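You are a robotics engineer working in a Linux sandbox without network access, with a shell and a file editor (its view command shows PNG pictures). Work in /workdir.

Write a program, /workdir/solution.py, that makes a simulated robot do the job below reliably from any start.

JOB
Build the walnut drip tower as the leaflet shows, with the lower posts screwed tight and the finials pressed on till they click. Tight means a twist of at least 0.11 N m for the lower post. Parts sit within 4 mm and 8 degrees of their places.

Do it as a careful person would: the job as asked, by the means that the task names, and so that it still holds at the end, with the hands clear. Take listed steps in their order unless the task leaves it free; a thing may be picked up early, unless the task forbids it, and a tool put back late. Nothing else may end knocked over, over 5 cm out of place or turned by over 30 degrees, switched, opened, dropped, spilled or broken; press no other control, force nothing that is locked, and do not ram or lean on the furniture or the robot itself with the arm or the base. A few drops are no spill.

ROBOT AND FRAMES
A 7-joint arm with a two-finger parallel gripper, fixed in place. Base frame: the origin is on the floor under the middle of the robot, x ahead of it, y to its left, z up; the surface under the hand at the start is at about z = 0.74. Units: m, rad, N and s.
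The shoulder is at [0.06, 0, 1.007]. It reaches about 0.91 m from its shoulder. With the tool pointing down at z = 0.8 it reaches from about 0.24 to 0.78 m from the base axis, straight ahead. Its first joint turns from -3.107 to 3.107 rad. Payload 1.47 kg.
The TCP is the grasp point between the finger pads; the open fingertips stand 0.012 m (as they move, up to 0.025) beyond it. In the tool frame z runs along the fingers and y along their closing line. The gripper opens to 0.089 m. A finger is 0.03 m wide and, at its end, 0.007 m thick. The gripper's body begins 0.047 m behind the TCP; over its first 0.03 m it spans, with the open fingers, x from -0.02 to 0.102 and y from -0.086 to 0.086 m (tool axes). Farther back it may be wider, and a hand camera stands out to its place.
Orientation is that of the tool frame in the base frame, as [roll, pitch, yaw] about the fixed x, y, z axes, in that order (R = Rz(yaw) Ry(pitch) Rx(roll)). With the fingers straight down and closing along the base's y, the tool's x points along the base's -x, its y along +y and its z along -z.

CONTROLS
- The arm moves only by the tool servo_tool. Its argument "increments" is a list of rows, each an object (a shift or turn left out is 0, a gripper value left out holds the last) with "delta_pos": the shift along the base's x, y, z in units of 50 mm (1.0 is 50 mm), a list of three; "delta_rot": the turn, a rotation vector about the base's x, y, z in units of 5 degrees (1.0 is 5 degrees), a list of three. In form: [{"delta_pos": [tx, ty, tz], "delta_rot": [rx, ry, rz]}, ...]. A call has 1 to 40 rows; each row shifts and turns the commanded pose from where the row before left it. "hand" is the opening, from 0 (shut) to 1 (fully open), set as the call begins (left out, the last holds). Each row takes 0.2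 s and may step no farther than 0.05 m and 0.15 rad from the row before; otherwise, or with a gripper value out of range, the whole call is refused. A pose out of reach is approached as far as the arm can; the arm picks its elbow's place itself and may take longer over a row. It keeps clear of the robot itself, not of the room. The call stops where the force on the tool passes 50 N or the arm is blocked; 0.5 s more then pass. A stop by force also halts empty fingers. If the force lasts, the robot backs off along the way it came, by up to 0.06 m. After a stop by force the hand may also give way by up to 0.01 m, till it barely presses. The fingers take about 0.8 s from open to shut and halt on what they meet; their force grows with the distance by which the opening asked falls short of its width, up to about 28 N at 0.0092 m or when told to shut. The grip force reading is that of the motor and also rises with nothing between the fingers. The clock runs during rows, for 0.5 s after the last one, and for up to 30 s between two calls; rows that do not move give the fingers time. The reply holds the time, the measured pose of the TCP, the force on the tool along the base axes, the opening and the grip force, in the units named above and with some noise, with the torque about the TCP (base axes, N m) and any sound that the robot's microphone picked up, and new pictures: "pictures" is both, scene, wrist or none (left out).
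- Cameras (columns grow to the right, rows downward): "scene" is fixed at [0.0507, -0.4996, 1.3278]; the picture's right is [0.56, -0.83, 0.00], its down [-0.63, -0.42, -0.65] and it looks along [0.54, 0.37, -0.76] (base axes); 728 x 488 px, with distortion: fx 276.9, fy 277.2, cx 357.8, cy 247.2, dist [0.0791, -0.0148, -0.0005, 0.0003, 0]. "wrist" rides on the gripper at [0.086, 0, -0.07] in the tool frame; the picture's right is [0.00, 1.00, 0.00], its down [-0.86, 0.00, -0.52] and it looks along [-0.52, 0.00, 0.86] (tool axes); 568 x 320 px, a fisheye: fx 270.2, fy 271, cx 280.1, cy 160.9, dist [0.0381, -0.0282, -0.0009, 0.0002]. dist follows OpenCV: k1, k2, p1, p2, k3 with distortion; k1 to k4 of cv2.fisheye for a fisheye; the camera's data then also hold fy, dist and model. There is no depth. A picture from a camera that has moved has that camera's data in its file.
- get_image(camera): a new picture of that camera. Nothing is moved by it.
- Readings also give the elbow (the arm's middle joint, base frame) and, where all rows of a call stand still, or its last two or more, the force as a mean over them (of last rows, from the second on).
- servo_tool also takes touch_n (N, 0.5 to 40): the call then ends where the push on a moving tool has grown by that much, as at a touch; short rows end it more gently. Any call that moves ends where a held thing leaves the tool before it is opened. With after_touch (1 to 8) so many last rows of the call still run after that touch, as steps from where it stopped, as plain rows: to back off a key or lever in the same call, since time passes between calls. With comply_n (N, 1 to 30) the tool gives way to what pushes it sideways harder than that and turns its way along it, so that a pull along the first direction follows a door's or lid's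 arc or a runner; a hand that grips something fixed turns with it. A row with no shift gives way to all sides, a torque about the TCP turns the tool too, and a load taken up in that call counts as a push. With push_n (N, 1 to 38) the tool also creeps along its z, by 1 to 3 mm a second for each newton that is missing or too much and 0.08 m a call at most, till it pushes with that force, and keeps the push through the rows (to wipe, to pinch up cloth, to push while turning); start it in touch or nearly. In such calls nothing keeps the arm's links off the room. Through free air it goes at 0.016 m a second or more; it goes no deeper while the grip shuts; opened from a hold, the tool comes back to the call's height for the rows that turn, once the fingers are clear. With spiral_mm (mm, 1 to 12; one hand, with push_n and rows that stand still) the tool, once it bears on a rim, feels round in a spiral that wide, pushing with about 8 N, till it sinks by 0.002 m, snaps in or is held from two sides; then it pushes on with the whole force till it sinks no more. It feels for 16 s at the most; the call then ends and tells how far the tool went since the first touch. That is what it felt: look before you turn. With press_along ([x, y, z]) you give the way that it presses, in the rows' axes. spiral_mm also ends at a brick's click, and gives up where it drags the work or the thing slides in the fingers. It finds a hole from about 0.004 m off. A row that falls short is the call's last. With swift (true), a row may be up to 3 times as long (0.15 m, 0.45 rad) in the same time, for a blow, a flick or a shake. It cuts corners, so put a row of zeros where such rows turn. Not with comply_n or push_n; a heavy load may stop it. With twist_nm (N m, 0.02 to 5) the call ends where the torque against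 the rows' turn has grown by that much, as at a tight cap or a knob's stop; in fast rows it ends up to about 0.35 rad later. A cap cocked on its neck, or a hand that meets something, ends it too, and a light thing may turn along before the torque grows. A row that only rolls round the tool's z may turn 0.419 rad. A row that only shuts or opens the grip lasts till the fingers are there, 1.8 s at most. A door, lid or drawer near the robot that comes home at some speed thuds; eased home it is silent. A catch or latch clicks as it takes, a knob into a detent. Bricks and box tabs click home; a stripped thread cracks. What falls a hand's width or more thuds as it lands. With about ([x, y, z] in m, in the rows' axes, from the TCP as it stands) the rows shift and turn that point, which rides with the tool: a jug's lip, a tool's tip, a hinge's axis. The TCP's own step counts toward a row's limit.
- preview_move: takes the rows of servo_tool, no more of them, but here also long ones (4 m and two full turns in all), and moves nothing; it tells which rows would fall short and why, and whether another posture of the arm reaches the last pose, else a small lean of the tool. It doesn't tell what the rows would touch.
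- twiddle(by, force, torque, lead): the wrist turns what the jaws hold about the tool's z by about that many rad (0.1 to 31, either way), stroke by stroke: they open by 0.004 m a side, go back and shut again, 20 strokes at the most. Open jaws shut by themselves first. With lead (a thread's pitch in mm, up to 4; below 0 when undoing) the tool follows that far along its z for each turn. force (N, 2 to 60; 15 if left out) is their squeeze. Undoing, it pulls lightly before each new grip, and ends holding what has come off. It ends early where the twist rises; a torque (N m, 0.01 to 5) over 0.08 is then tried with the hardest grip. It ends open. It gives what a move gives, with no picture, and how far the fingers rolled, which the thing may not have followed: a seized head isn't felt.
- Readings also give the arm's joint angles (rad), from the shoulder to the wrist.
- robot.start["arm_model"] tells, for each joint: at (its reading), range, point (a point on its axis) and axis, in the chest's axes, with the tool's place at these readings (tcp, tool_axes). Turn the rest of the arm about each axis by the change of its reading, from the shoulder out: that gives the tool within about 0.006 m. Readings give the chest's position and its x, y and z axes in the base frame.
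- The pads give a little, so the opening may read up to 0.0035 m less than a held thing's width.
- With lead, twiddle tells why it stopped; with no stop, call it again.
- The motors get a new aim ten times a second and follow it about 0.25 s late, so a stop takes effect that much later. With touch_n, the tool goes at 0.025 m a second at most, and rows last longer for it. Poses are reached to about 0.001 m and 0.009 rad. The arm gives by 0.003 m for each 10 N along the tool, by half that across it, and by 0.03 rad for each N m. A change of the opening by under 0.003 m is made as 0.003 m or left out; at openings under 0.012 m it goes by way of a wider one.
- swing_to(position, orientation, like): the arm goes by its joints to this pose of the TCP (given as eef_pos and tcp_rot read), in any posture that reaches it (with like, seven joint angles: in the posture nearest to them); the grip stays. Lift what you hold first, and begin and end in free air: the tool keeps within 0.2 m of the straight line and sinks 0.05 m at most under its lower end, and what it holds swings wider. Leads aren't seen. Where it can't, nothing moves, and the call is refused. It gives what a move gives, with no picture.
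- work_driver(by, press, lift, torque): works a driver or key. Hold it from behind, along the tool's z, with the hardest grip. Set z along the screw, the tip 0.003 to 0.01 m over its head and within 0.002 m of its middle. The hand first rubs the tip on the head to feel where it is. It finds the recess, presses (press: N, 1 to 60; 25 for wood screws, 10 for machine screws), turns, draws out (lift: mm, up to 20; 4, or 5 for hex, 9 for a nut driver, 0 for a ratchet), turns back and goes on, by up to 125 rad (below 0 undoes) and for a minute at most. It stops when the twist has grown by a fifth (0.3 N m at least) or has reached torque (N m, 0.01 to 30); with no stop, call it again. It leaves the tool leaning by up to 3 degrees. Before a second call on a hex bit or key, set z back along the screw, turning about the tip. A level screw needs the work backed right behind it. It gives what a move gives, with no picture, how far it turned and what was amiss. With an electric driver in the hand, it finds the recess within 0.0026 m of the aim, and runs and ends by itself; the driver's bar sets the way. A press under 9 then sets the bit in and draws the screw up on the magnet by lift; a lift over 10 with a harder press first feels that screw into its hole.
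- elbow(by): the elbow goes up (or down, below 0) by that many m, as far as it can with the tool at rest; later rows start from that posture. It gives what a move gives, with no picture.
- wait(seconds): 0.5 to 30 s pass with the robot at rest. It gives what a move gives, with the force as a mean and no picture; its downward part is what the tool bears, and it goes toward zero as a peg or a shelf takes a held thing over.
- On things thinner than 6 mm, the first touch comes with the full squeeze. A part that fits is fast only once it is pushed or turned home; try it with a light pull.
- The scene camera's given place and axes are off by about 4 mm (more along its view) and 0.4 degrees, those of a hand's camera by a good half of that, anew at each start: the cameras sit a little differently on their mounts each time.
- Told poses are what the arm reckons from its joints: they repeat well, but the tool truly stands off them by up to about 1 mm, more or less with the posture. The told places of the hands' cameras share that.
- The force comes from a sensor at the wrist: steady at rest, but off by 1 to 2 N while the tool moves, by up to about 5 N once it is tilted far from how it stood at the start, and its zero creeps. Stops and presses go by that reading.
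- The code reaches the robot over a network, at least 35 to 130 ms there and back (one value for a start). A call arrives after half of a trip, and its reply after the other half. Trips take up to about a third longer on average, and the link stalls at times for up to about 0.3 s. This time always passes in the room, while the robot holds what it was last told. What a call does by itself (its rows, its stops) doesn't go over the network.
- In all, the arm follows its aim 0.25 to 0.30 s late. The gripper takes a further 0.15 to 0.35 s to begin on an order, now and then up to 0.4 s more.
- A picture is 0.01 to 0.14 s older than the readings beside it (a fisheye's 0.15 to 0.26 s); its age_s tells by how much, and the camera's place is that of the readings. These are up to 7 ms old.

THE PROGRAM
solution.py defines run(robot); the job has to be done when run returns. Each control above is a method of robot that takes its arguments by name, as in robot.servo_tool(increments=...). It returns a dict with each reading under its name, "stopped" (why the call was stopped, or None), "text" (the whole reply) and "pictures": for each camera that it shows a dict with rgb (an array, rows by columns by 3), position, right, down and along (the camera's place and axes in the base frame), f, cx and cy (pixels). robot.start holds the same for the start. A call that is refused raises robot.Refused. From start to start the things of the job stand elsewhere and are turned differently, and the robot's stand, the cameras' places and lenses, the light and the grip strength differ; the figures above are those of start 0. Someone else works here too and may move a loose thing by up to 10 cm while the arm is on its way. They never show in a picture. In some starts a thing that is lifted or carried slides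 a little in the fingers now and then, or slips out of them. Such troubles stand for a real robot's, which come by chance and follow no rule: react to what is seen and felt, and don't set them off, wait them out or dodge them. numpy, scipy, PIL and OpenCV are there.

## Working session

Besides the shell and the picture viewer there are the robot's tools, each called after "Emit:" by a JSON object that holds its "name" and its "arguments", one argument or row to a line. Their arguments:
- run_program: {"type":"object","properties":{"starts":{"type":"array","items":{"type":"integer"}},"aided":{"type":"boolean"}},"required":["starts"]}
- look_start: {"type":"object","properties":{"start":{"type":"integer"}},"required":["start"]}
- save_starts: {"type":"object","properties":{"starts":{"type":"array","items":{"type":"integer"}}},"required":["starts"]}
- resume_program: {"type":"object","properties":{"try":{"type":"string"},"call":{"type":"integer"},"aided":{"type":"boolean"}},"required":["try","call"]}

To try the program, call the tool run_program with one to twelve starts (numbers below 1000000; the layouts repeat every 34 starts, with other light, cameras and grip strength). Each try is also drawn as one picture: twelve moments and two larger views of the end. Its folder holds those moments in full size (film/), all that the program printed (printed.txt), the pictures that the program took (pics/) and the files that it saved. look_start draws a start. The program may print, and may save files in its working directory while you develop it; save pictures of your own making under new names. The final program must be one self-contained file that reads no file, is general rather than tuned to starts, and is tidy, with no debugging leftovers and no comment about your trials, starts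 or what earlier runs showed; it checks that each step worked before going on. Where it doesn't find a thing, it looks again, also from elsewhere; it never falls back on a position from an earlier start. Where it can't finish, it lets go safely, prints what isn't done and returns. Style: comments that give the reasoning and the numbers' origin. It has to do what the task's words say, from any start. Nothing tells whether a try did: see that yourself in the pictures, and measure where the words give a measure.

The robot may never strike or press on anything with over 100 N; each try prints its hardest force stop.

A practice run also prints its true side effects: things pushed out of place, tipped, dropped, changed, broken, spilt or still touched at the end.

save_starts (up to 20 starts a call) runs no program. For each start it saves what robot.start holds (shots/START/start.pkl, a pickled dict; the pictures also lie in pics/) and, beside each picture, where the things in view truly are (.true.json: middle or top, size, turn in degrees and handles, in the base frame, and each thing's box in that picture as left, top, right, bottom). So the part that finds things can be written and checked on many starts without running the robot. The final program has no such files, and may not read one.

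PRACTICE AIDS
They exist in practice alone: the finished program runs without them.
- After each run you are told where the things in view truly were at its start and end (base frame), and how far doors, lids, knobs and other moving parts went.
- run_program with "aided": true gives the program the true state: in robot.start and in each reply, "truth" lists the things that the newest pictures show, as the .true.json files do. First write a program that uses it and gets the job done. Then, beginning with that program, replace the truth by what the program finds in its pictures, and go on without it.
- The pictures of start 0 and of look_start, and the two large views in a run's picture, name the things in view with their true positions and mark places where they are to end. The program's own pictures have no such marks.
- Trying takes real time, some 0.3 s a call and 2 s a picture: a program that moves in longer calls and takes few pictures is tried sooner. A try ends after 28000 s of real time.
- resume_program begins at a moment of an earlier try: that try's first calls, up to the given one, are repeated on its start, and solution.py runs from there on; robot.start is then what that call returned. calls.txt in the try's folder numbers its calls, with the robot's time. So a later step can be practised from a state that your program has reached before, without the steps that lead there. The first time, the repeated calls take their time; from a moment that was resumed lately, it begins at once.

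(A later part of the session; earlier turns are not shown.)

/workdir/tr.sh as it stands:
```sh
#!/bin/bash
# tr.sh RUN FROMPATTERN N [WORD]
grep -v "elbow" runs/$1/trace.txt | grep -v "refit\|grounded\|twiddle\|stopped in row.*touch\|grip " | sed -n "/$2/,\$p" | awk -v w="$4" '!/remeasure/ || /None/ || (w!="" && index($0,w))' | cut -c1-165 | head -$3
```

```bash
cd /workdir; ./tr.sh 041_start138 "hunt" 100 "seat ring"
```

```text
[200 0] hunt seat ring [537.3   3.7 920.3] cpu 1
[210 647]   remeasure seat ring 3 None
[219 690]   close 3 seat ring [530.3  17.3 900.1] tilt 180 r 0.63 err [-0.7 -0.7  2.1] truetilt 180
[219 690]   tracked seat ring [530.3  17.6 898.8] tilt 180 r 0.61 err [-0.7 -0.4  0.8] truetilt 180
[219 690]   FOUND [530.3  17.6 898.8] tilt 180 r 0.61 err [-0.7 -0.4  0.8] truetilt 180 cpu 28
[219 690] ==== step 6 seat ring cpu 30 q3 0.415
[219 690] plan seat ring pick [-136.3  -82.5   -0.1] cost 3.03 4.77 at [530.3  17.6 898.8] tilt 180
[225 723]   remeasure seat ring 2 None
[225 723] PRINT Step 6: the seat ring isn't where it was.
[225 723] hunt seat ring [530.3  17.6 898.8] cpu 45
[234 738]   remeasure seat ring 3 None
[243 783]   close 3 seat ring [530.4  17.2 900. ] tilt 180 r 0.50 err [-0.6 -0.8  2. ] truetilt 180
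[243 783]   tracked seat ring [530.5  17.5 898.7] tilt 180 r 0.47 err [-0.5 -0.5  0.7] truetilt 180
[243 783]   FOUND [530.5  17.5 898.7] tilt 180 r 0.47 err [-0.5 -0.5  0.7] truetilt 180 cpu 75
[243 783] ==== step 6 seat ring cpu 75 q3 0.691
[243 783] plan seat ring pick [-136.5  -82.5   -0.1] cost 3.03 4.77 at [530.5  17.5 898.7] tilt 180
[250 816]   remeasure seat ring 2 None
[250 816] PRINT Step 6: the seat ring isn't where it was.
[250 816] hunt seat ring [530.5  17.5 898.7] cpu 89
[259 831]   remeasure seat ring 3 None
[268 873]   close 3 seat ring [530.3  17.3 899.8] tilt 180 r 0.39 err [-0.7 -0.7  1.8] truetilt 180
[279 904]   close 3 seat ring [511.1  -9.3 793.4] tilt 101 r 0.30 NOT TRUE
[279 904]   tracked seat ring [530.3  17.4 898.8] tilt 180 r 0.39 err [-0.7 -0.6  0.8] truetilt 180
[307 952]   remeasure seat ring 11 None
[315 1000]   close 3 seat ring [ 433.3 -204.6  755.3] tilt 0 r 0.76 err [-0.7  0.4  1.3] truetilt 0
[315 1000]   tracked seat ring [ 433.2 -204.7  753.9] tilt 0 r 0.65 err [-0.8  0.3 -0.1] truetilt 0
[315 1000]   FOUND [ 433.2 -204.7  753.9] tilt 0 r 0.65 err [-0.8  0.3 -0.1] truetilt 0 cpu 183
[315 1000] ==== step 6 seat ring cpu 183 q3 -0.382
[315 1000] plan seat ring pick [-37.5  -0.    0. ] cost 0.0 0.01 at [ 434. -280.  754.] tilt 0
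[320 1013]   remeasure seat ring 2 None
[320 1013] PRINT Step 6: the seat ring isn't where it was.
[320 1013] hunt seat ring [ 434. -280.  754.] cpu 185
[328 1024]   remeasure seat ring 3 [-0.1 -0.   2. ] tilt 0.8 r 0.80 z 747.9
[328 1024]   remeasure seat ring 3 None
[328 1024]   tracked seat ring [0. 0. 8.] tilt 0 r 0.00 NOT TRUE
[353 1086]   remeasure seat ring 11 None
[363 1138]   close 3 seat ring [530.3  17.2 899.4] tilt 180 r 0.45 err [-0.7 -0.8  1.4] truetilt 180
[376 1173]   close 3 seat ring [525.5  -9.8 763.3] tilt 0 r 0.26 NOT TRUE
[387 1202]   close 3 seat ring [542.5 463.1 748.2] tilt 2 r 0.26 NOT TRUE
[387 1202]   tracked seat ring [530.5  17.6 898.6] tilt 180 r 0.36 err [-0.5 -0.4  0.6] truetilt 180
[387 1202]   FOUND [530.5  17.6 898.6] tilt 180 r 0.36 err [-0.5 -0.4  0.6] truetilt 180 cpu 279
[387 1202] ==== step 6 seat ring cpu 279 q3 0.25
[387 1202] plan seat ring pick [-133.3  -90.    -0.1] cost 2.01 5.1 at [530.5  17.6 898.6] tilt 180
[397 1240]   close 3 seat ring [530.5  17.6 898.6] tilt 180 r 0.36 err [-0.5 -0.4  0.6] truetilt 180
[401 1252]   remeasure seat ring 3 [-0.2 -0.1  0. ] tilt 179.3 r 0.58 z 906.6
[401 1252]   remeasure seat ring 3 [0. 0. 0.] tilt 179.3 r 0.58 z 906.6
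[406 1259]   hold [0. 0. 0.] [0. 0. 0.] w 0.0325 err [-0.7 -0.4  0.7] truetilt 180
[406 1259]   set down at tilt 60
[411 1271]   hold [0. 0. 0.] [0. 0. 0.] w 0.0319 err [-2.6 -2.2 -1.5] truetilt 57
[415 1277]   remeasure seat ring 1 None
[416 1279] PRINT Step 6: the seat ring was laid down to be taken anew.
[416 1279] hunt seat ring [ 395.6 -366.2  769.1] cpu 294
[423 1290]   remeasure lid 3 None
[423 1290]   remeasure seat ring 3 None
[434 1325]   close 3 seat ring [ 381.2 -363.7  755.1] tilt 0 r 0.79 err [-0.8  0.3  1.1] truetilt 0
[434 1325]   tracked seat ring [ 381.4 -363.4  753.5] tilt 0 r 0.64 err [-0.6  0.6 -0.5] truetilt 0
[434 1325]   FOUND [ 381.4 -363.4  753.5] tilt 0 r 0.64 err [-0.6  0.6 -0.5] truetilt 0 cpu 310
[434 1325] hunt lid [ 351. -271.  760.] cpu 310
[444 1341]   remeasure lid 3 None
[455 1380]   close 3 lid [ 351.  -295.7  760.8] tilt 1 r 0.61 err [-1.   0.3  0.8] truetilt 0
[455 1380]   tracked lid [ 350.7 -296.1  760.6] tilt 0 r 0.57 err [-1.3 -0.1  0.6] truetilt 0
[455 1380]   FOUND [ 350.7 -296.1  760.6] tilt 0 r 0.57 err [-1.3 -0.1  0.6] truetilt 0 cpu 333
[455 1380] ==== step 6 seat ring cpu 333 q3 0.604
[455 1380] plan seat ring pick [-30.3   0.1  -0.1] cost 0.0 0.23 at [ 381.4 -363.4  753.5] tilt 0
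[460 1394]   remeasure seat ring 2 [-0.5 -0.8  0.6] tilt 0.2 r 0.64 z 746.1
[460 1394]   remeasure seat ring 1 [ 0.8 -0.4  1. ] tilt 0.8 r 0.60 z 747.1
[465 1400]   hold [-0.5  0.9 -0.5] [ 0. -0.  0.] w 0.0157 err [-1.2 -0.6  0.4] truetilt 0
[468 1408]   hold [-0.1  1.3 -0.5] [ 0.1 -0.   0. ] w 0.0157 err [-1.2  0.4  0.3] truetilt 0
[474 1415]   inserted [ 0.2 -0.2  0.4] [0.1 0.1 0. ] [-89.8  -0.   -0. ]
[479 1422]   remeasure seat ring 2 [ 0.2 -0.   0.3] tilt 0.2 r 0.75 z 882.5
[479 1422]   remeasure seat ring 2 [ 0.2 -0.   0.3] tilt 0.2 r 0.75 z 882.5
[479 1422] placed seat ring [-0.  -0.2 -0. ] tilt 0.1 err [-1.2 -0.   0.3] truetilt 0
[479 1422]   check dish set()
[479 1422] ==== step 7 brew glass cpu 337 q3 0.241
[479 1422] plan brew glass pick [-30.  -0.   0.] cost 0.0 0.07 at [408.   9. 787.] tilt 0
[488 1439]   hold [ 0.1  0.9 -0.2] [ 0.1 -0.1 -0. ] w 0.056 err [-0.7 -0.4  0.6] truetilt 0
[490 1444]   hold [ 0.8  0.1 -0.6] [ 0.1  0.2 -0. ] w 0.056 err [-0.5 -0.8  1.4] truetilt 0
[496 1452]   inserted [-0.5 -0.2  1.1] [ 0.3  0.6 -0.2] [-0.1 -0.3  0. ]
[500 1458] placed brew glass [-0.3 -0.2 -0. ] tilt 0.8 err [-0.  -0.6  0.5] truetilt 0
[500 1458]   check dish set()
```

```bash
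cd /workdir; wc -l src/*; grep -n "hidden" src/*
```

```text
   105 src/10_geom.py
   207 src/20_shapes.py
   320 src/30_arm.py
   262 src/40_sight.py
   269 src/50_find.py
   151 src/60_plan.py
   920 src/70_job.py
  2234 total
src/40_sight.py:130:def hidden(points, eye, blockers):
src/40_sight.py:159:    keep[keep] = ~hidden(points[keep], eye, [*things, *others])
src/50_find.py:107:        shown = view.shows(uv) & ~hidden(points, view.told.p, others)
src/50_find.py:132:            shown = view.shows(uv) & ~hidden(points, view.told.p, others)
src/70_job.py:434:        if hidden(thing.pose.apply(shape.core), approach.apply(LENS.p), self.others(thing)).mean() > 0.6:
```

```bash
cd /workdir; cat src/70_job*
```

```text
# ------------------------------------------------------------------ the job

# The leaflet's steps, in mm. side: which post the part sits on. seat: the height
# of its foot over the table. entry: how much higher it stands when it rests on
# the rim of its mate. hover: from how much higher it can come in sideways.
# mate: the part that centres it, as an index into the tower (0 is the base).
Step = namedtuple("Step", "shape side seat entry hover mate")
STEPS = [Step(LOWER_POST, -1, 18, 10, 25, 0), Step(LOWER_POST, 1, 18, 10, 25, 0),
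         Step(CARAFE, 0, 18, 2.5, 25, 0), Step(COVER, 0, 110, 8, 24, 3),
         Step(SHELF, 0, 140, 35, 48, 0), Step(RING, 0, 142, 8, 26, 5),
         Step(BREW_GLASS, 0, 134, 13, 36, 6), Step(FILTER, 0, 162, 66, 80, 7),
         Step(DISH, 0, 222, 6, 22, 7),
         Step(UPPER_POST, -1, 150, 25, 38, 1), Step(UPPER_POST, 1, 150, 25, 38, 2),
         Step(SHELF, 0, 278, 20, 33, 0),
         Step(FINIAL, -1, 288, 10, 24, 10), Step(FINIAL, 1, 288, 10, 24, 11),
         Step(RING, 0, 280, 8, 26, 12), Step(VALVE, 0, 256, 14, 52, 15),
         Step(WATER_GLASS, 0, 285, 18, 31, 16), Step(LID, 0, 374, 7, 20, 17)]

# The parts that are easiest to tell come first, and then rule out their places for the others.
LISTING = [[SHELF], [RING], [LID], [COVER], [DISH], [FILTER], [LOWER_POST], [UPPER_POST], [VALVE], [FINIAL],
           [CARAFE, WATER_GLASS, BREW_GLASS]]
SUPPORTS = {LOWER_POST: COLLAR, UPPER_POST: COLLAR, SHELF: RIBS}
# The tilts, in degrees, at which a part that has fallen over comes to rest.
ANY_TILT = tuple(range(0, 181, 20))
RESTING_TILTS = {LOWER_POST: (0, 14, 66, 78, 90, 102, 114), UPPER_POST: (0, 14, 66, 78, 90, 102, 114),
                 COVER: ANY_TILT, RING: ANY_TILT, DISH: ANY_TILT, LID: ANY_TILT, SHELF: (0,),
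                 CARAFE: (0, 18, 90, 105, 120, 180), FILTER: (0, 20, 40, 70, 90, 108, 126, 145),
                 FINIAL: (0, 60, 90, 120, 180), VALVE: (40, 62, 80, 100, 125, 180),
                 BREW_GLASS: (20, 46, 62, 77, 90, 105, 180), WATER_GLASS: (20, 46, 62, 77, 90, 105, 180)}
# The tilts at which a part may be let go on a free spot, the most useful first: from up to
# 80 degrees a disc falls flat on its foot. Last come those at which it is merely moved.
DISC_RESTS = (0, 40, 60, 72, 80, 180)
RELEASE_TILTS = {LOWER_POST: (0, 90), UPPER_POST: (0, 90), CARAFE: (0, 20, 90, 120, 180), SHELF: (0,),
                 COVER: DISC_RESTS, RING: DISC_RESTS, DISH: DISC_RESTS, LID: (0, 40, 60, 72, 80, 110, 143),
                 FILTER: (0, 25, 45, 108), FINIAL: (0, 18, 90, 110, 135, 180), VALVE: (0, 61, 80, 100, 180),
                 BREW_GLASS: (0, 90, 75, 110, 180), WATER_GLASS: (0, 90, 75, 110, 180)}
UPRIGHT_POST = Thing(LOWER_POST, grasps(LOWER_POST)[0].hand.inverse())      # as the hand holds it for screwing


def least_rating(shape):
    """Below this a fit is taken for chance; glass shows weakly at best."""
    return 0.15 if shape.colour == "glass" else 0.25


def sure(thing):
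    """Whether a fit to close pictures is beyond doubt; the thin, shiny parts show fewer edges than the others."""
    thin = thing.shape in (LOWER_POST, UPPER_POST, FILTER, VALVE)
    return thing.rating > (0.23 if thing.shape.colour == "glass" else 0.38 if thin else 0.45)


def squash(shape, grasp):
    """How far a grasp squeezes a part. Taken across, the rubber ring would fold in shut fingers; 12 mm give 2 N."""
    return 12 * MM * (shape is RING and grasp.width > 0.025)


def overlap(a, b):
    """Whether two things would have to pass through each other, or one lies in the other's hollow."""
    apart = a.middle - b.middle
    if (np.linalg.norm(apart) < min(a.shape.radius, b.shape.radius, 0.03)
            and abs(apart[2]) < 0.4 * (a.shape.height + b.shape.height)):
        return True
    return min(a.distance(b.pose.apply(b.shape.core)).min(), b.distance(a.pose.apply(a.shape.core)).min()) < -3 * MM


def camera_pose(eye, yaw, slant=0.0):
    """The hand's pose that has its camera at eye, looking down, or back toward the hand by slant."""
    pose = hand_pose([0, 0, 0], yaw, LENS_TILT - slant)
    return pose.shifted(eye - pose.apply(LENS.p))


class Builder:
    """The job, and what is known of the room as it goes on."""

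    def __init__(self, robot):
        self.robot, self.arm, self.room, self.camera = robot, Arm(robot), Room(), Camera()
        self.held = None            # the part in the hand, with its pose in the tool frame as last seen
        self.grasp = None           # how it was taken, or how it has sat since it last slid
        self.trays = []
        self.lost = []              # the parts that have to be looked for, where they were last
        self.misses = []            # where parts were reached for in vain

    # ---- moving and looking

    def balls(self, width=None):
        """The hand, at its present opening and at another, with the part in it."""
        balls = padded_balls(*(round(w, 4) for w in (self.arm.width, width) if w is not None))
        if not self.held:
            return balls
        # A part that is barely held may swing.
        return np.vstack([balls, skin_balls(self.held) + [0, 0, 0, 0.02 * np.isinf(self.grasp.cost)]])

    def view(self):
        return View(self.camera, self.arm.reply["pictures"]["wrist"], self.arm.pose, self.arm.width)

    def move(self, poses, **options):
        """Follow poses, watching the part in the hand. True if nothing stopped the arm."""
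        through = self.arm.follow(poses, **options)
        if self.held and (not through or self.arm.width < self.grasp.width - 4 * MM):
            # Fingers that have lost their part need a moment to shut.
            self.arm.read(self.robot.wait(seconds=1.0))
        if self.held and self.arm.width < 3 * MM:
            lost, self.held = self.carried(), None
            raise Lost(f"the {lost.shape.name} has slipped out of the fingers", lost)
        if self.held and self.arm.width < self.grasp.width - 4 * MM:
            self.follow_fall()
            raise Trouble(f"the {self.held.shape.name} has slipped and is barely held")
        return through

    def follow_fall(self):
        """The fingers have caught a falling part by a narrower place, such as a post's pin: find how it hangs now."""
        shape, balls = self.held.shape, hand_balls(self.arm.width + 4 * MM)
        poses = (self.arm.pose.inverse() @ self.carried().pose.raised(-fall) for fall in np.arange(0, 0.2, MM))
        pose = next(pose for pose in poses if (shape.distance(pose.local(balls[:, :3])) - balls[:, 3]).min() > 0)
        self.held = Thing(shape, pose)
        self.grasp = self.grasp._replace(hand=pose.inverse(), width=self.arm.width, cost=np.inf)
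        self.check_hold(self.rise(0.035))

    def feel(self, goal, force=5, step=0.003):
        """Go straight and slowly toward a pose, until something is touched. True if nothing was."""
        return self.move(line(self.arm.aim, goal, step), touch_n=force)

    def travel(self, goal, width):
        """Go to a pose by a free way, in stretches short enough to keep the elbow in check. True if it was reached."""
        way = self.arm.aim, goal, self.balls(width)
        legs = self.held and self.room.route(*way, laden=True) or self.room.route(*way)
        if not legs:
            if self.room.gap([self.arm.aim], self.balls()) < 0.005:
                self.feel(self.arm.aim.raised(0.025))
            raise Trouble("there is no free way for the arm")
        poses = [pose for leg in legs for pose in arc(*leg, 0.035 if self.held else 0.045)]
        # The elbow strays by up to 2 cm a row.
        rooms = self.room.elbow_room(postures(poses))
        while poses:
            rows = next((rows for rows in (12, 8, 5) if rooms[:rows].min() > rows * 0.02), 3)
            stretch, poses, rooms = poses[:rows], poses[rows:], rooms[rows:]
            if not self.move([*line(self.arm.aim, stretch[0], 0.048), *stretch[1:]], rest=2, width=width):
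                return False
            self.arm.lift_elbow()
        return np.linalg.norm(self.arm.pose.p - goal.p) < 0.01

    def untangle(self, width):
        """Wound up, the arm reckons its pose up to 4 mm wrong and soon meets a joint's stop.

        It unwinds high up, on its way in from 0.42 m, where the upper arm stands upright and the hand hardly sways.
        """
        ways = ([from_polar([outward(self.arm.pose.p) + aside, radius, height, 0, 0, 0]) for radius in (0.42, 0.30)]
                for aside in (0, -0.3, 0.3, -0.6, 0.6) for height in (1.25, 1.30))
        way = next((way for way in ways if self.room.gap(way, self.balls(width)) > 0.049), None)
        if way and (self.travel(way[0], width) or self.room.gap([self.arm.pose], self.balls()) > 0.049):
            self.arm.unwind(way[1])

    def go(self, goal, width=None):
        """Go to a pose, arrive there in the posture that is planned with, and take a picture."""
        for _ in range(3):
            if self.arm.wound:
                self.untangle(width)
            arrived = self.travel(goal, width)
            if not self.arm.wound:
                break
        if not arrived:
            raise Stopped("the arm was stopped on its way")
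        self.move(line(self.arm.aim, goal, 0.02), rest=1, look=True)
        return self.view()

    def visit(self, options, width=None, gap=0.012):
        """A picture from the first of some poses that the arm can get to with room to spare: a list of one or none."""
        balls = self.balls(width)
        free = (pose for pose in options if postures([pose]).spare[0] > 0.006 and self.room.gap([pose], balls) > gap)
        for pose in islice(free, 4):
            if self.room.route(self.arm.aim, pose, balls):
                with suppress(Stopped):
                    return [self.go(pose, width)]
        return []

    def side_view(self, hand, width=None):
        """A picture from beside a pose of the hand, to go with one from that pose."""
        options = [backed(hand, back).shifted(hand.R[:, 1] * side) for side in (0.07, -0.07) for back in (0.02, 0.06)]
        return self.visit(sorted(options, key=lambda pose: np.linalg.norm(pose.p - self.arm.pose.p)), width, 0.018)

    @contextmanager
    def minding(self, thing):
        """Keep clear of a thing for a while, whether or not it is really there."""
        self.room.doubtful.append(thing)
        try:
            yield
        finally:
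            self.room.doubtful.remove(thing)

    def others(self, *things):
        return [thing for thing in self.room.things if thing not in things]

    def floor(self, spot):
        """The height of the table or the tray at a place."""
        return TABLE + TRAY.FLOOR * any(TRAY.beyond(tray.pose.local(spot)) < 0 for tray in self.trays)

    # ---- taking stock

    def survey(self, offset=0.0):
        """Pictures of the whole table from above, along a zigzag of places round the robot."""
        stations = list(zip((np.arange(-65, 86, 15) + offset) * DEG, (0.60, 0.33) * 6))
        views = []
        for angle, radius in stations[::-1] if outward(self.arm.pose.p) > 10 * DEG else stations:
            views += self.visit([camera_pose(SHOULDER * [1, 1, 0] + heading(angle) * radius + UP * z, angle)
                                 for z in (1.15, 1.22, 1.30)], 0.0, 0.04)
        return views

    def take_stock(self):
        """Find the table, what stands on it and all the parts."""
        # Until the table has been seen, the hand keeps above the tallest parts, the posts.
        overhead = Thing(Board("scene camera", (120, 120, 200), [], None),
                         Pose(self.robot.start["pictures"]["scene"]["position"]).raised(-0.05))
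        self.room.fixtures = [overhead, Thing(Board("unseen", (1600, 2000, 190), [], None), Pose([1.0, 0, TABLE]))]
        self.arm.straight(self.arm.aim.raised(max(0.0, 1.10 - self.arm.pose.p[2])), 0.045, width=0.0)
        self.arm.unwind(from_polar([outward(self.arm.pose.p), 0.36, 1.12, 0, 0.2, 0]))
        views = self.survey()
        pixels = np.vstack([view.rgb[view.clear > 0][::20] for view in views])
        green = (pixels[:, 1] > 1.08 * pixels[:, 0]) & (pixels[:, 1] > 1.05 * pixels[:, 2]) & (pixels[:, 1] > 60)
        self.camera.gain = TABLE_GREEN / np.median(pixels[green], 0)
        chart = Chart(views)
        table = self.room.table = chart.table_top()
        self.trays = chart.trays(table)
        found = self.candidates(BASE, views, chart, ())
        if not found:
            raise Trouble("the base is nowhere to be seen")
        base = found[0]
        # Behind the table stands a higher bench with the leaflet, so the hand keeps this side of the far edge.
        far = table.pose.R[:, 0] * np.sign(table.pose.R[:, 0] @ table.pose.p)
        bench = Thing(Board("bench", (400, 3000, 650), [], None),
                      table.pose.shifted(far * (table.shape.half[0] + 0.21)))
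        self.room.bins = chart.clutter(table, self.trays + [base])
        self.room.fixtures = [overhead, bench] + self.trays + self.room.bins
        self.room.tower = [base]
        self.calibrate(views)
        for tray in self.trays:
            self.refit_tray(tray, views, 0.005, (6, 4, 3, 2, 1.5))
        for shapes in LISTING:
            self.list_standing(shapes, views, chart)
        for shape in sum(LISTING, []):
            # A part that isn't known could be knocked over, so it is looked for before anything else is done.
            for _ in range(self.missing(shape)):
                self.adopt(self.comb(self.track_down(shape, views)))
        self.list_supports(views, chart)

    def list_supports(self, views, chart):
        """Add the collars and ribs under posts and shelves, and the holders, whether empty or not."""
        standing = [thing for thing in self.room.loose if thing.pose.tilt < 20 * DEG]
        supports = [self.beneath(thing, SUPPORTS[thing.shape]) for thing in standing if thing.shape in SUPPORTS]
        for shape, holder in HOLDERS.items():
            found = self.candidates(holder, views, chart, (), 0.3)
            found += [thing for thing in standing if thing.shape is shape]
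            supports += [self.beneath(thing, holder) for thing in found if self.floor(thing.middle) > TABLE
                         and all(np.linalg.norm((thing.middle - old.middle)[:2]) > 0.03 for old in supports)][:1]
        self.room.fixtures += supports

    def beneath(self, thing, shape):
        """A shape that stands on the floor under a thing."""
        return Thing(shape, Pose([*thing.pose.p[:2], self.floor(thing.pose.p)], turn(UP * thing.pose.yaw)))

    def refit_tray(self, tray, views, spread, reaches):
        tray.place(fit([tray], views, [spread, spread, 0, 0, 0, 4 * spread], self.others(tray), reaches)[0][0].pose)

    def calibrate(self, views):
        """Find how the camera sits on its mount, from pictures of the base all round."""
        base = self.room.tower[0]
        views = best_views(views, base.middle, 4)
        for yaw, z in ((-2.0, 1.0), (-1.4, 0.935), (0.2, 0.935), (2.0, 0.935)):
< truncated lines 269-623 >
...), hand, 0.004), balls) > MM
                    and self.room.gap(stroke, balls, [thing]) > MM):
                self.go(backed(hand, 0.06), 0.0)
                if self.feel(hand):
                    self.feel(end)
                self.arm.straight(backed(self.arm.aim, 0.06), 0.015)
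                return True
        return False

    def loosen(self, thing):
        """Give a part that can't be grasped more room, by pushing it or by taking a neighbour away."""
        if not self.nudge(thing):
            skin = thing.pose.apply(thing.shape.skin)
            gaps = {other: other.distance(skin).min() for other in self.room.loose if other is not thing}
            if any(self.put_aside(other) for other in sorted(gaps, key=gaps.get) if gaps[other] < 0.05):
                return
            self.misses.append(thing)
        self.room.loose.remove(thing)
        raise Lost(f"the {thing.shape.name} can't be grasped where it is", thing)

    def put_in_holder(self, thing):
        """Stand a glass or the valve in its holder, if that can be done with one grasp."""
        shape = thing.shape
        holder = next((other for other in self.room.fixtures if other.shape is HOLDERS.get(shape)), None)
        if not holder or thing.pose.tilt < 8 * DEG and np.linalg.norm((thing.middle - holder.middle)[:2]) < 0.01:
            return False
        holder = self.beneath(holder, holder.shape)
        places, hover = spins(shape, holder.pose), holder.shape.height + 0.014
        plan = self.plan(thing, places, hover)
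        if not plan:
            return False

        def locate(view, _):
            return fit([holder], [view], [0.002, 0.002, 0, 0, 0, 0], [self.carried()], (6, 4, 3, 2))[0][0].pose

        self.take(plan)
        self.set_in(locate, 0.013, 0.005, 5, hover, self.carry(places, hover, plan.grasp)[1])
        self.room.loose.append(self.carried())
        self.let_go()
        return True

    def free_hand(self):
        """Get rid of the held part without harm: on a free spot, or at worst gently right where the hand is."""
        shape = self.held.shape
        for places in self.rests(shape):
            if self.held and best_hold(self.room, places, self.grasp, 0.025, []):
                self.set_down(places)
        if self.held:
            self.feel(self.arm.aim.raised(TABLE - self.arm.aim.p[2]), 4, 0.005)
            left = self.carried()
            self.let_go()
            raise Lost(f"the {shape.name} was left where it was", left)

    # ---- building

    @property
    def step(self):
        return STEPS[len(self.room.tower) - 1]

    def seat(self, step):
        """Where a step's part belongs, going by how its mate really stands."""
        base, mate = self.room.tower[0], self.room.tower[step.mate]
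        pose = base.pose @ Pose([step.side * POST_X, 0, step.seat * MM])
        if step.mate:
            pose.p[:2] = mate.pose.apply(UP * mate.shape.height)[:2]
        elif step.shape is SHELF:
            left, right = [t.pose.apply(UP * t.shape.height) for t in self.room.tower
                           if t.shape in (LOWER_POST, UPPER_POST)][-2:]
            pose = Pose([*(left + right)[:2] / 2, pose.p[2]], turn(UP * bearing(right - left)))
        return pose

    def refit_tower(self, views):
        """Bring the tower in line with pictures. Near parts count most, as they show largest."""
        others = self.room.loose + ([self.carried()] if self.held else [])
        solid = [thing for thing in self.room.tower if thing.shape.colour != "glass"]
        if views:
            moved, _ = fit(solid, views, [0.002, 0.002, 0, 0, 0, 0.02], others, (6, 4, 3, 2, 1.5))
            motion = moved[0].pose @ solid[0].pose.inverse()
            self.room.tower = [Thing(thing.shape, motion @ thing.pose) for thing in self.room.tower]

    def screw_down(self):
        """Turn a lower post until its twist rises to 0.15 N m, a third more than is asked."""
        post = self.carried()
        if self.held.pose.tilt < np.pi - 2 * DEG or np.linalg.norm(self.held.middle - UPRIGHT_POST.middle) > 4 * MM:
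            # The wrist turns about the tool's axis, so a leaning or slipped hold has to be changed first.
            self.let_go()
            self.room.loose.append(post)
            upright = [grasp for grasp in grasps(LOWER_POST)
                       if grasp.hand.tilt > np.pi - DEG and abs(grasp.hand.p[0]) < MM]
            plan = plan_move(self.room, self.arm.aim, post, 0.01, spins(LOWER_POST, post.pose), 0.01, upright)
            if not plan:
                raise Trouble("the lower post is out of reach for the upright hand")
            self.grip(plan)
        # The thread has a pitch of 1 mm, and a call's 30 rad are nearly five turns.
        for _ in range(4):
            self.arm.read(self.robot.twiddle(by=30, force=20, torque=0.15, lead=1.0))
            if "torque asked" in self.arm.reply["text"]:
                return
        self.room.loose.append(post)
        self.let_go()
        raise Trouble("the lower post doesn't tighten")

    def press_home(self, finial):
        """Press a finial on with the shut fingertips, as the pads would slide on it. True if it has clicked."""
        for lean in LEANS:
            press = hand_pose(UP * FINIAL.height, 0, lean)
            press = Grasp(backed(press, tip_depth(0)), 0, 0, 0.02, padded_balls(0), 0)
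            best = best_hold(self.room, spins(FINIAL, finial.pose), press, 0.02, [finial])
            if best:
                break
        else:
            raise Trouble("the finial is out of reach for pressing")
        over = best[1].raised(0.02) @ press.hand
        self.go(over, 0.0)
        # A push fit takes 35 N at most, and arm and fingers together give by 7 mm for each 10 N.
        for force in (25, 33, 40):
            if "snap" not in self.arm.heard:
                self.feel(over.raised(-0.06), force, 0.002)
                self.arm.straight(over, 0.01)
        return "snap" in self.arm.heard

    def inspect(self, step, views):
        """See that the part just set stands in its place, and add it to the tower."""
        shape = step.shape
        self.room.tower.append(Thing(shape, self.seat(step)))
        try:
            views += self.side_view(self.arm.pose)
            self.refit_tower(views)
            if not self.in_place(self.remeasure(expected := self.room.tower[-1], views), step):
                views = self.look_round(expected.middle) or views
        finally:
            expected = self.room.tower.pop()
        seen = self.remeasure(expected, views)
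        if seen and not self.in_place(seen, step):
            self.room.loose.append(seen)
            raise Trouble(f"the {shape.name} sits askew")
        if not seen:
            # It was felt to go in, so it counts as in place unless it turns up elsewhere.
            with self.minding(expected):
                found = self.hunt(expected)
            if sure(found) and not self.in_place(found, step):
                self.room.loose.append(found)
                raise Trouble(f"the {shape.name} is not in its place")
        # The seat leaves the part a millimetre of play, and the carafe's ring a little more.
        play = (2 if shape is CARAFE else 0.7) * MM
        spread = [play, play, 0.0003, 0.008, 0.008, 0.01]
        (placed,), _ = fit([expected], views, spread, self.others(), (5, 4, 3, 2, 1.5))
        self.room.tower.append(Thing(shape, placed.pose.raised(expected.pose.p[2] - placed.pose.p[2])))

    def in_place(self, thing, step):
        """Whether a part is seen well within the 4 mm and 8 degrees that are allowed."""
        seat = Thing(step.shape, self.seat(step))
        return thing and np.linalg.norm(thing.middle - seat.middle) < 3.5 * MM and thing.pose.tilt < 5 * DEG

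    def check_dish(self):
        """See that the dish is still in the brew glass: nothing holds it down, so a jar can make it hop out.

        It is looked at when something was heard to fall, and before the upper shelf bars the way to it.
        """
        index = 1 + [step.shape for step in STEPS].index(DISH)
        later, fell = self.room.tower[index + 1:], "thud" in self.arm.heard
        self.arm.heard.discard("thud")
        if not later or not fell and [thing.shape for thing in later] != [UPPER_POST] * 2:
            return
        dish, step = self.room.tower[index], STEPS[index - 1]
        views = self.look_close(dish)
        if not self.in_place(self.remeasure(dish, views), step):
            views += self.look_round(dish.middle)
        seen = self.remeasure(dish, views)
        if self.in_place(seen, step) or len(views) < 2:
            return
        if any(thing.shape is FINIAL for thing in later):
            print("Not in place, and out of reach under the upper shelf: shower dish")
            return
        # What came after the dish is taken off again, from the top down.
        del self.room.tower[index:]
        self.room.loose += later[::-1]
        self.room.doubtful.append(dish)
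        raise Lost("the shower dish has left its place", dish)

    def in_turn(self):
        """The loose parts in the order of their use: of two alike, one on the base or else the farther goes first."""
        return sorted(self.room.loose,
                      key=lambda thing: -np.linalg.norm((thing.middle - SHOULDER)[:2]) - self.over_base(thing))

    def mount(self, step):
        """Fetch a step's part and set it in its place, or at least bring it where that can be done."""
        def locate(view, again):
            if shape is not SHELF:
                self.refit_tower([view])
            elif again:
                # A shelf in the hand hides the posts, which show only from beside the tower.
                over = self.arm.aim
                self.refit_tower(self.side_view(over))
                self.check_hold(self.go(over))
            return self.seat(step)

        shape, hover = step.shape, step.hover * MM
        parts = [thing for thing in self.in_turn() if thing.shape is shape]
        if not parts:
            raise Lost(f"no {shape.name} is to be seen", Thing(shape, self.seat(step)))
        if shape not in (LOWER_POST, FINIAL) and self.in_place(parts[0], step):
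            self.room.loose.remove(parts[0])
            with self.minding(parts[0]):
                views = self.look_round(parts[0].middle)
            return self.inspect(step, views or [self.rise(0.01)])
        places = spins(shape, self.seat(step))
        for thing in parts[:1] if self.over_base(parts[0]) else parts:
            # A glass that is picked up lying swings in the fingers, which hardly shows; so it is stood up first.
            if thing.pose.tilt > 8 * DEG and (self.put_in_holder(thing) or shape is CARAFE and self.put_aside(thing)):
                return
            plan = self.plan(thing, places, hover)
            if plan:
                break
        else:
            if not any(self.put_aside(thing) for thing in parts):
                self.loosen(parts[0])
            return
        self.take(plan)
        self.arm.heard.discard("snap")
        # A lower post or a finial stands 3 mm high until it is screwed or pressed home.
        slack, push = (6.5, 8) if shape in (LOWER_POST, FINIAL) else (np.clip(0.6 * step.entry, 3, 5), 5)
        self.set_in(locate, step.entry * MM, slack * MM, push, hover, self.carry(places, hover, plan.grasp)[1])
        if shape is LOWER_POST:
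            self.screw_down()
        placed = self.carried()
        view = self.let_go()
        if shape is FINIAL:
            with self.minding(placed):
                if not self.press_home(placed):
                    raise Lost("the finial doesn't click", placed)
            self.room.tower.append(Thing(shape, self.seat(step)))
        else:
            self.inspect(step, [view])
        self.check_dish()

    def shut_in(self):
        """The parts from which the tower will keep the arm by the time they are needed."""
        parts, base, later = self.in_turn(), self.room.tower[0], Room()
        later.fixtures, later.tower = self.room.fixtures, list(self.room.tower)
        for step in STEPS[len(self.room.tower) - 1:]:
            for thing in [thing for thing in parts if thing.shape is step.shape][:1]:
                parts.remove(thing)
                if step is not self.step and not any(
                        best_hold(later, spins(thing.shape, thing.pose), grasp, self.lift_for(thing), [])
                        for grasp in grasps(thing.shape) + spare_grasps(thing.shape) * int(thing.pose.tilt > 8 * DEG)):
                    yield thing
            later.tower.append(Thing(step.shape, base.pose @ Pose([step.side * POST_X, 0, step.seat * MM])))

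    def clear_way(self):
        """Move one part that lies on the base or would get shut in, if there is one. True if one was moved."""
        on_base = [thing for thing in self.room.loose if thing.shape is not self.step.shape and self.over_base(thing)]
        return any(self.put_in_holder(thing) or self.put_aside(thing) for thing in on_base + list(self.shut_in()))

    def build(self):
        """Work through the leaflet. After a setback, the hand is freed and what is lost is found before going on."""
        self.take_stock()
        setbacks, most = 0, 1
        while len(self.room.tower) <= len(STEPS):
            number = len(self.room.tower)
            try:
                if self.held:
                    self.free_hand()
                elif self.lost:
                    # A few searches of the whole table are enough.
                    setbacks += 4 * (not self.recover())
                elif not self.clear_way():
                    self.mount(self.step)
            except (Trouble, self.robot.Refused) as trouble:
                print(f"Step {number}: {trouble}.")
                if isinstance(trouble, Lost):
                    self.lost.append(trouble.thing)
            setbacks = 0 if len(self.room.tower) > most else setbacks + 1
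            most = max(most, len(self.room.tower))
            self.room.whim = 1.5 * (setbacks > 5)
            if setbacks > 30:
                raise Trouble(f"the {self.step.shape.name} could not be set in place")

    def withdraw(self):
        """Leave the hand empty, high up and near the robot."""
        if self.held:
            with suppress(Trouble):
                self.free_hand()
        for radius, height in product((0.3, 0.45), (1.25, 1.32)):
            with suppress(Trouble):
                self.go(from_polar([outward(self.arm.pose.p), radius, height, 0, 0, 0]))
                return


def run(robot):
    builder = Builder(robot)
    try:
        builder.build()
    except (Trouble, robot.Refused) as trouble:
        left = STEPS[max(len(builder.room.tower) - 1, 0):]
        print(f"Giving up: {trouble}. Not in place:", ", ".join(step.shape.name for step in left))
    with suppress(robot.Refused):
        builder.withdraw()
```

```bash
cd /workdir; sed -n 265,450p src/70_job.py
```

```text
        """Find how the camera sits on its mount, from pictures of the base all round."""
        base = self.room.tower[0]
        views = best_views(views, base.middle, 4)
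        for yaw, z in ((-2.0, 1.0), (-1.4, 0.935), (0.2, 0.935), (2.0, 0.935)):
            views += self.visit([hand_pose([*base.pose.p[:2], z], outward(base.pose.p) + yaw)], 0.0)
        base = Thing(BASE, Pose([*base.pose.p[:2], TABLE], turn(UP * base.pose.yaw)))
        self.room.tower, _ = fit([base], views, [0.005, 0.005, 0.0003, 0, 0, 0.05], mount=[0.003] * 3 + [0.005] * 3,
                                 reaches=(8, 6, 4, 3, 2, 1.5, 1.2, 1.2))

    def candidates(self, shape, views, chart, tilts, least=None, near=None, share=0.35):
        """Things of a shape that the pictures show and that are not known yet, the surest first."""
        def possible(thing):
            low = thing.middle * [1, 1, 0] + UP * (TABLE + 0.05)
            return (self.room.table.distance(thing.middle) < -5 * MM and not any(overlap(thing, old) for old in known)
                    and not any(box.distance(low) < -0.03 for box in self.room.bins))

        known = self.room.loose + self.room.tower
        # The shelves lie 7 mm above their tray, and a part that was dropped may lie on the base or a shelf.
        spots = [np.r_[spot[:2], self.floor(spot) + 0.005 * (shape is SHELF)]
                 for spot in chart.spots(shape.colour, bool(tilts), self.room.table, share)]
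        spots += [board.pose.apply([x, y, board.shape.height]) for board in self.room.tower if not board.shape.round
                  for x in TILE * np.arange(-1.5, 2) for y in (-TILE, 0, TILE) if abs(y) < board.shape.half[1]]
        spots = [spot for spot in spots if near is None or np.linalg.norm((spot - near)[:2]) < 0.2]
        found = []
        for thing in search(shape, views, spots, tilts, self.room.things, possible):
            if thing.rating > (least or least_rating(shape)) and not any(overlap(thing, old) for old in found):
                found.append(thing)
        return found

    def missing(self, shape):
        return sum(step.shape is shape for step in STEPS) - sum(thing.shape is shape for thing in self.room.things)

    def list_standing(self, shapes, views, chart):
        """Add the parts of some shapes that clearly stand upright."""
        found = [thing for shape in shapes for thing in self.candidates(shape, views, chart, (), 0.33)]
        for thing in sorted(found, key=lambda thing: -thing.rating):
            if self.missing(thing.shape) > 0 and not any(overlap(thing, old) for old in self.room.loose):
                self.room.loose.append(thing)

    def adopt(self, thing):
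        """Take a fit for a loose part, unless it is mere chance. Reaching for it will tell."""
        if thing.rating > 0.8 * least_rating(thing.shape):
            self.room.loose.append(thing)
        return thing in self.room.loose

    def look_round(self, point):
        """Pictures of a place from above it, to the left, nearer the robot and to the right."""
        views, toward = [], outward(point)
        # The hand is on the robot's side of the camera, and needs room there.
        middle = SHOULDER + heading(toward) * np.clip(np.linalg.norm((point - SHOULDER)[:2]), 0.42, 0.75)
        for side in (-1.9, np.pi, 1.9):
            eye = (middle + heading(toward + side) * 0.09) * [1, 1, 0]
            back = np.clip(np.arctan2((eye - point) @ heading(toward), 0.3), 0, LENS_TILT)
            options = [camera_pose(eye + UP * z, toward, back + slant)
                       for z in (1.04, 1.12, 1.2, 1.28, 1.36) for slant in (0, -0.3) if z > point[2] + 0.15]
            views += self.visit(options, 0.0, 0.03)
        return views

    def look_close(self, thing):
        """Slanting pictures of a thing from three sides, as near as there is room."""
        views = []
        for side in (-2.0, 0.0, 2.0):
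            hands = [(hand_pose([0, 0, 0], outward(thing.middle) + side + spin, lean), distance)
                     for distance, lean, spin in product((0.19, 0.23, 0.28), (-0.2, 0.1, 0.45, 0.8), (0, 0.5, -0.5))]
            with self.minding(thing):
                views += self.visit([hand.shifted(thing.middle - (hand @ LENS).apply(UP * distance))
                                     for hand, distance in hands], 0.0, 0.02)
        return views

    def track_down(self, shape, views, last=None):
        """What is most like a missing part in some pictures, as a close look shows it; its rating may be 0.

        With last, the part as it was last known, only its surroundings are searched.
        """
        def tempered(thing, factor=1.0):
            misses = sum(np.linalg.norm(old.middle - thing.middle) < 0.015 for old in self.misses if old.shape is shape)
            return Thing(shape, thing.pose, thing.rating * factor * 0.8 ** misses)

        chart, near = Chart(views), last and last.middle
        # Seen from several sides, a standing part covers no one place of the table in all pictures.
        found = self.candidates(shape, views, chart, (), near=near, share=0.15)
        found += self.candidates(shape, views, chart, RESTING_TILTS[shape], near=near)
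        found += filter(None, [self.remeasure(Thing(shape, self.seat(self.step)), views)] * (self.step.shape is shape))
        found = sorted(map(tempered, found), key=lambda thing: -thing.rating)
        found[1:1] = [last] if last in self.room.doubtful else []
        checked = [Thing(shape, Pose([0, 0, 0]))]
        while found and len(checked) <= 3 and not sure(checked[-1]):
            alike = [thing for thing in found if overlap(thing, found[0])]
            found = [thing for thing in found if thing not in alike]
            close = self.look_close(alike[0])
            fits = [polish(thing, close + views * (len(close) < 2), self.others()) for thing in alike]
            checked.append(tempered(max(fits, key=lambda thing: thing.rating), 1.0 if len(close) > 1 else 0.7))
        return max(checked, key=lambda thing: thing.rating)

    def hunt(self, last):
        """Look for a part that isn't where it was: round that place, and then all over the table."""
        views = self.look_round(last.middle)
        # A part that fell may have hit others.
        for thing in self.room.loose * (bool(views) and last not in self.room.doubtful):
            if (np.linalg.norm((thing.middle - last.middle)[:2]) < 0.16 and best_views(views, thing.middle, 1)
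                    and not self.remeasure(thing, views)):
                self.room.loose.remove(thing)
                self.room.doubtful.append(thing)
                self.lost.append(thing)
        return self.comb(self.track_down(last.shape, views, last))

    def recover(self):
        """Look for the first of the lost parts. True if it was found beyond doubt."""
        last = self.lost[0]
        found = self.hunt(last)
        self.lost.remove(last)
        if last in self.room.doubtful:
            self.room.doubtful.remove(last)
        return self.adopt(found) and sure(found)

    def comb(self, found):
        """Unless what was found is beyond doubt, see whether new pictures of the whole table show something better."""
        if sure(found):
            return found
        other = self.track_down(found.shape, self.survey(CHANCE.uniform(3, 12)))
        return max(found, other, key=lambda thing: thing.rating)

    # ---- taking a part

    def remeasure(self, thing, views):
        """A known thing as new pictures show it, or None if it is no longer there."""
        if not views:
            return None
        others = self.others(thing)
        near = lattice(0.003, 0.001)
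        guess = Thing(thing.shape, thing.pose.shifted(near[match(thing, views, near).argmax()]))
        lean = 0.02 if np.sin(thing.pose.tilt) < 0.1 else 0.1
        (guess,), _ = fit([guess], views, [0.003, 0.003, 0.002, lean, lean, lean], others, (6, 4))
        guess = settle(guess, views, others, 0.002, lean)
        return guess if guess.rating > least_rating(thing.shape) else None

    def grounded(self, thing, views):
        """A thing that rests on the table or a tray is known better by that than by the pictures."""
        floor = self.floor(thing.middle)
        skin = thing.pose.apply(thing.shape.skin)
        lowest = skin[skin[:, 2].argmin()]
        if thing.pose.tilt > 3 * DEG and abs(self.floor(lowest) - lowest[2]) < 2.5 * MM:
            return Thing(thing.shape, thing.pose.raised(self.floor(lowest) - lowest[2]))
        if thing.pose.tilt > 3 * DEG or abs(thing.pose.p[2] - floor) > 4 * MM:
            return thing
        upright = Thing(thing.shape, Pose([*thing.middle[:2], floor], turn(UP * thing.pose.yaw)))
        return fit([upright], views, [0.002, 0.002, 0.0003, 0.004, 0.004, 0.02], self.others(thing))[0][0]

    def over_base(self, thing):
        skin = self.room.tower[0].pose.local(thing.pose.apply(thing.shape.skin))
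        return (abs(skin[:, :2]) < BASE.half[:2]).all(1).any()

    def lift_for(self, thing):
        """How far a thing has to rise to be clear of its holder or seat, and of low neighbours."""
        hovers = [step.hover * MM for step in STEPS if step.shape is thing.shape and self.over_base(thing)]
        return max(hovers + [0.055 if thing.shape is VALVE else 0.035])

    def plan(self, thing, places, hover):
        """How to bring a thing to one of the places, with a usual grasp if one will do; None if there is no way."""
        for options in (grasps, spare_grasps):
            plan = plan_move(self.room, self.arm.aim, thing, self.lift_for(thing), places, hover, options(thing.shape))
            if plan:
                return plan
        return None

    def grip(self, plan):
        """Look at a loose thing from close by, and close the fingers on it."""
        thing, grasp, shape = plan.thing, plan.grasp, plan.thing.shape
        approach = backed(plan.pick @ grasp.hand, grasp.back)
        if hidden(thing.pose.apply(shape.core), approach.apply(LENS.p), self.others(thing)).mean() > 0.6:
            # The hand comes from where other things hide the part, so it is looked at beforehand.
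            views = latest = self.look_close(thing)
            self.go(approach, grasp.opening)
        else:
            views = self.side_view(approach, grasp.opening) + [self.go(approach, grasp.opening)]
            latest = views[-1:]
        seen = self.remeasure(thing, views)
        self.room.loose.remove(thing)
        if not seen or not self.remeasure(seen, latest):
            self.misses.append(thing)
            raise Lost(f"the {shape.name} isn't where it was", thing)
        seen = self.grounded(seen, views)
        for tray in self.trays:
            if abs(TRAY.beyond(tray.pose.local(seen.middle))) < shape.radius + 0.025:
                self.refit_tray(tray, views, 0.001, (3, 2, 1.5))
        hand = respun(shape, seen.pose, plan.pick) @ grasp.hand
```

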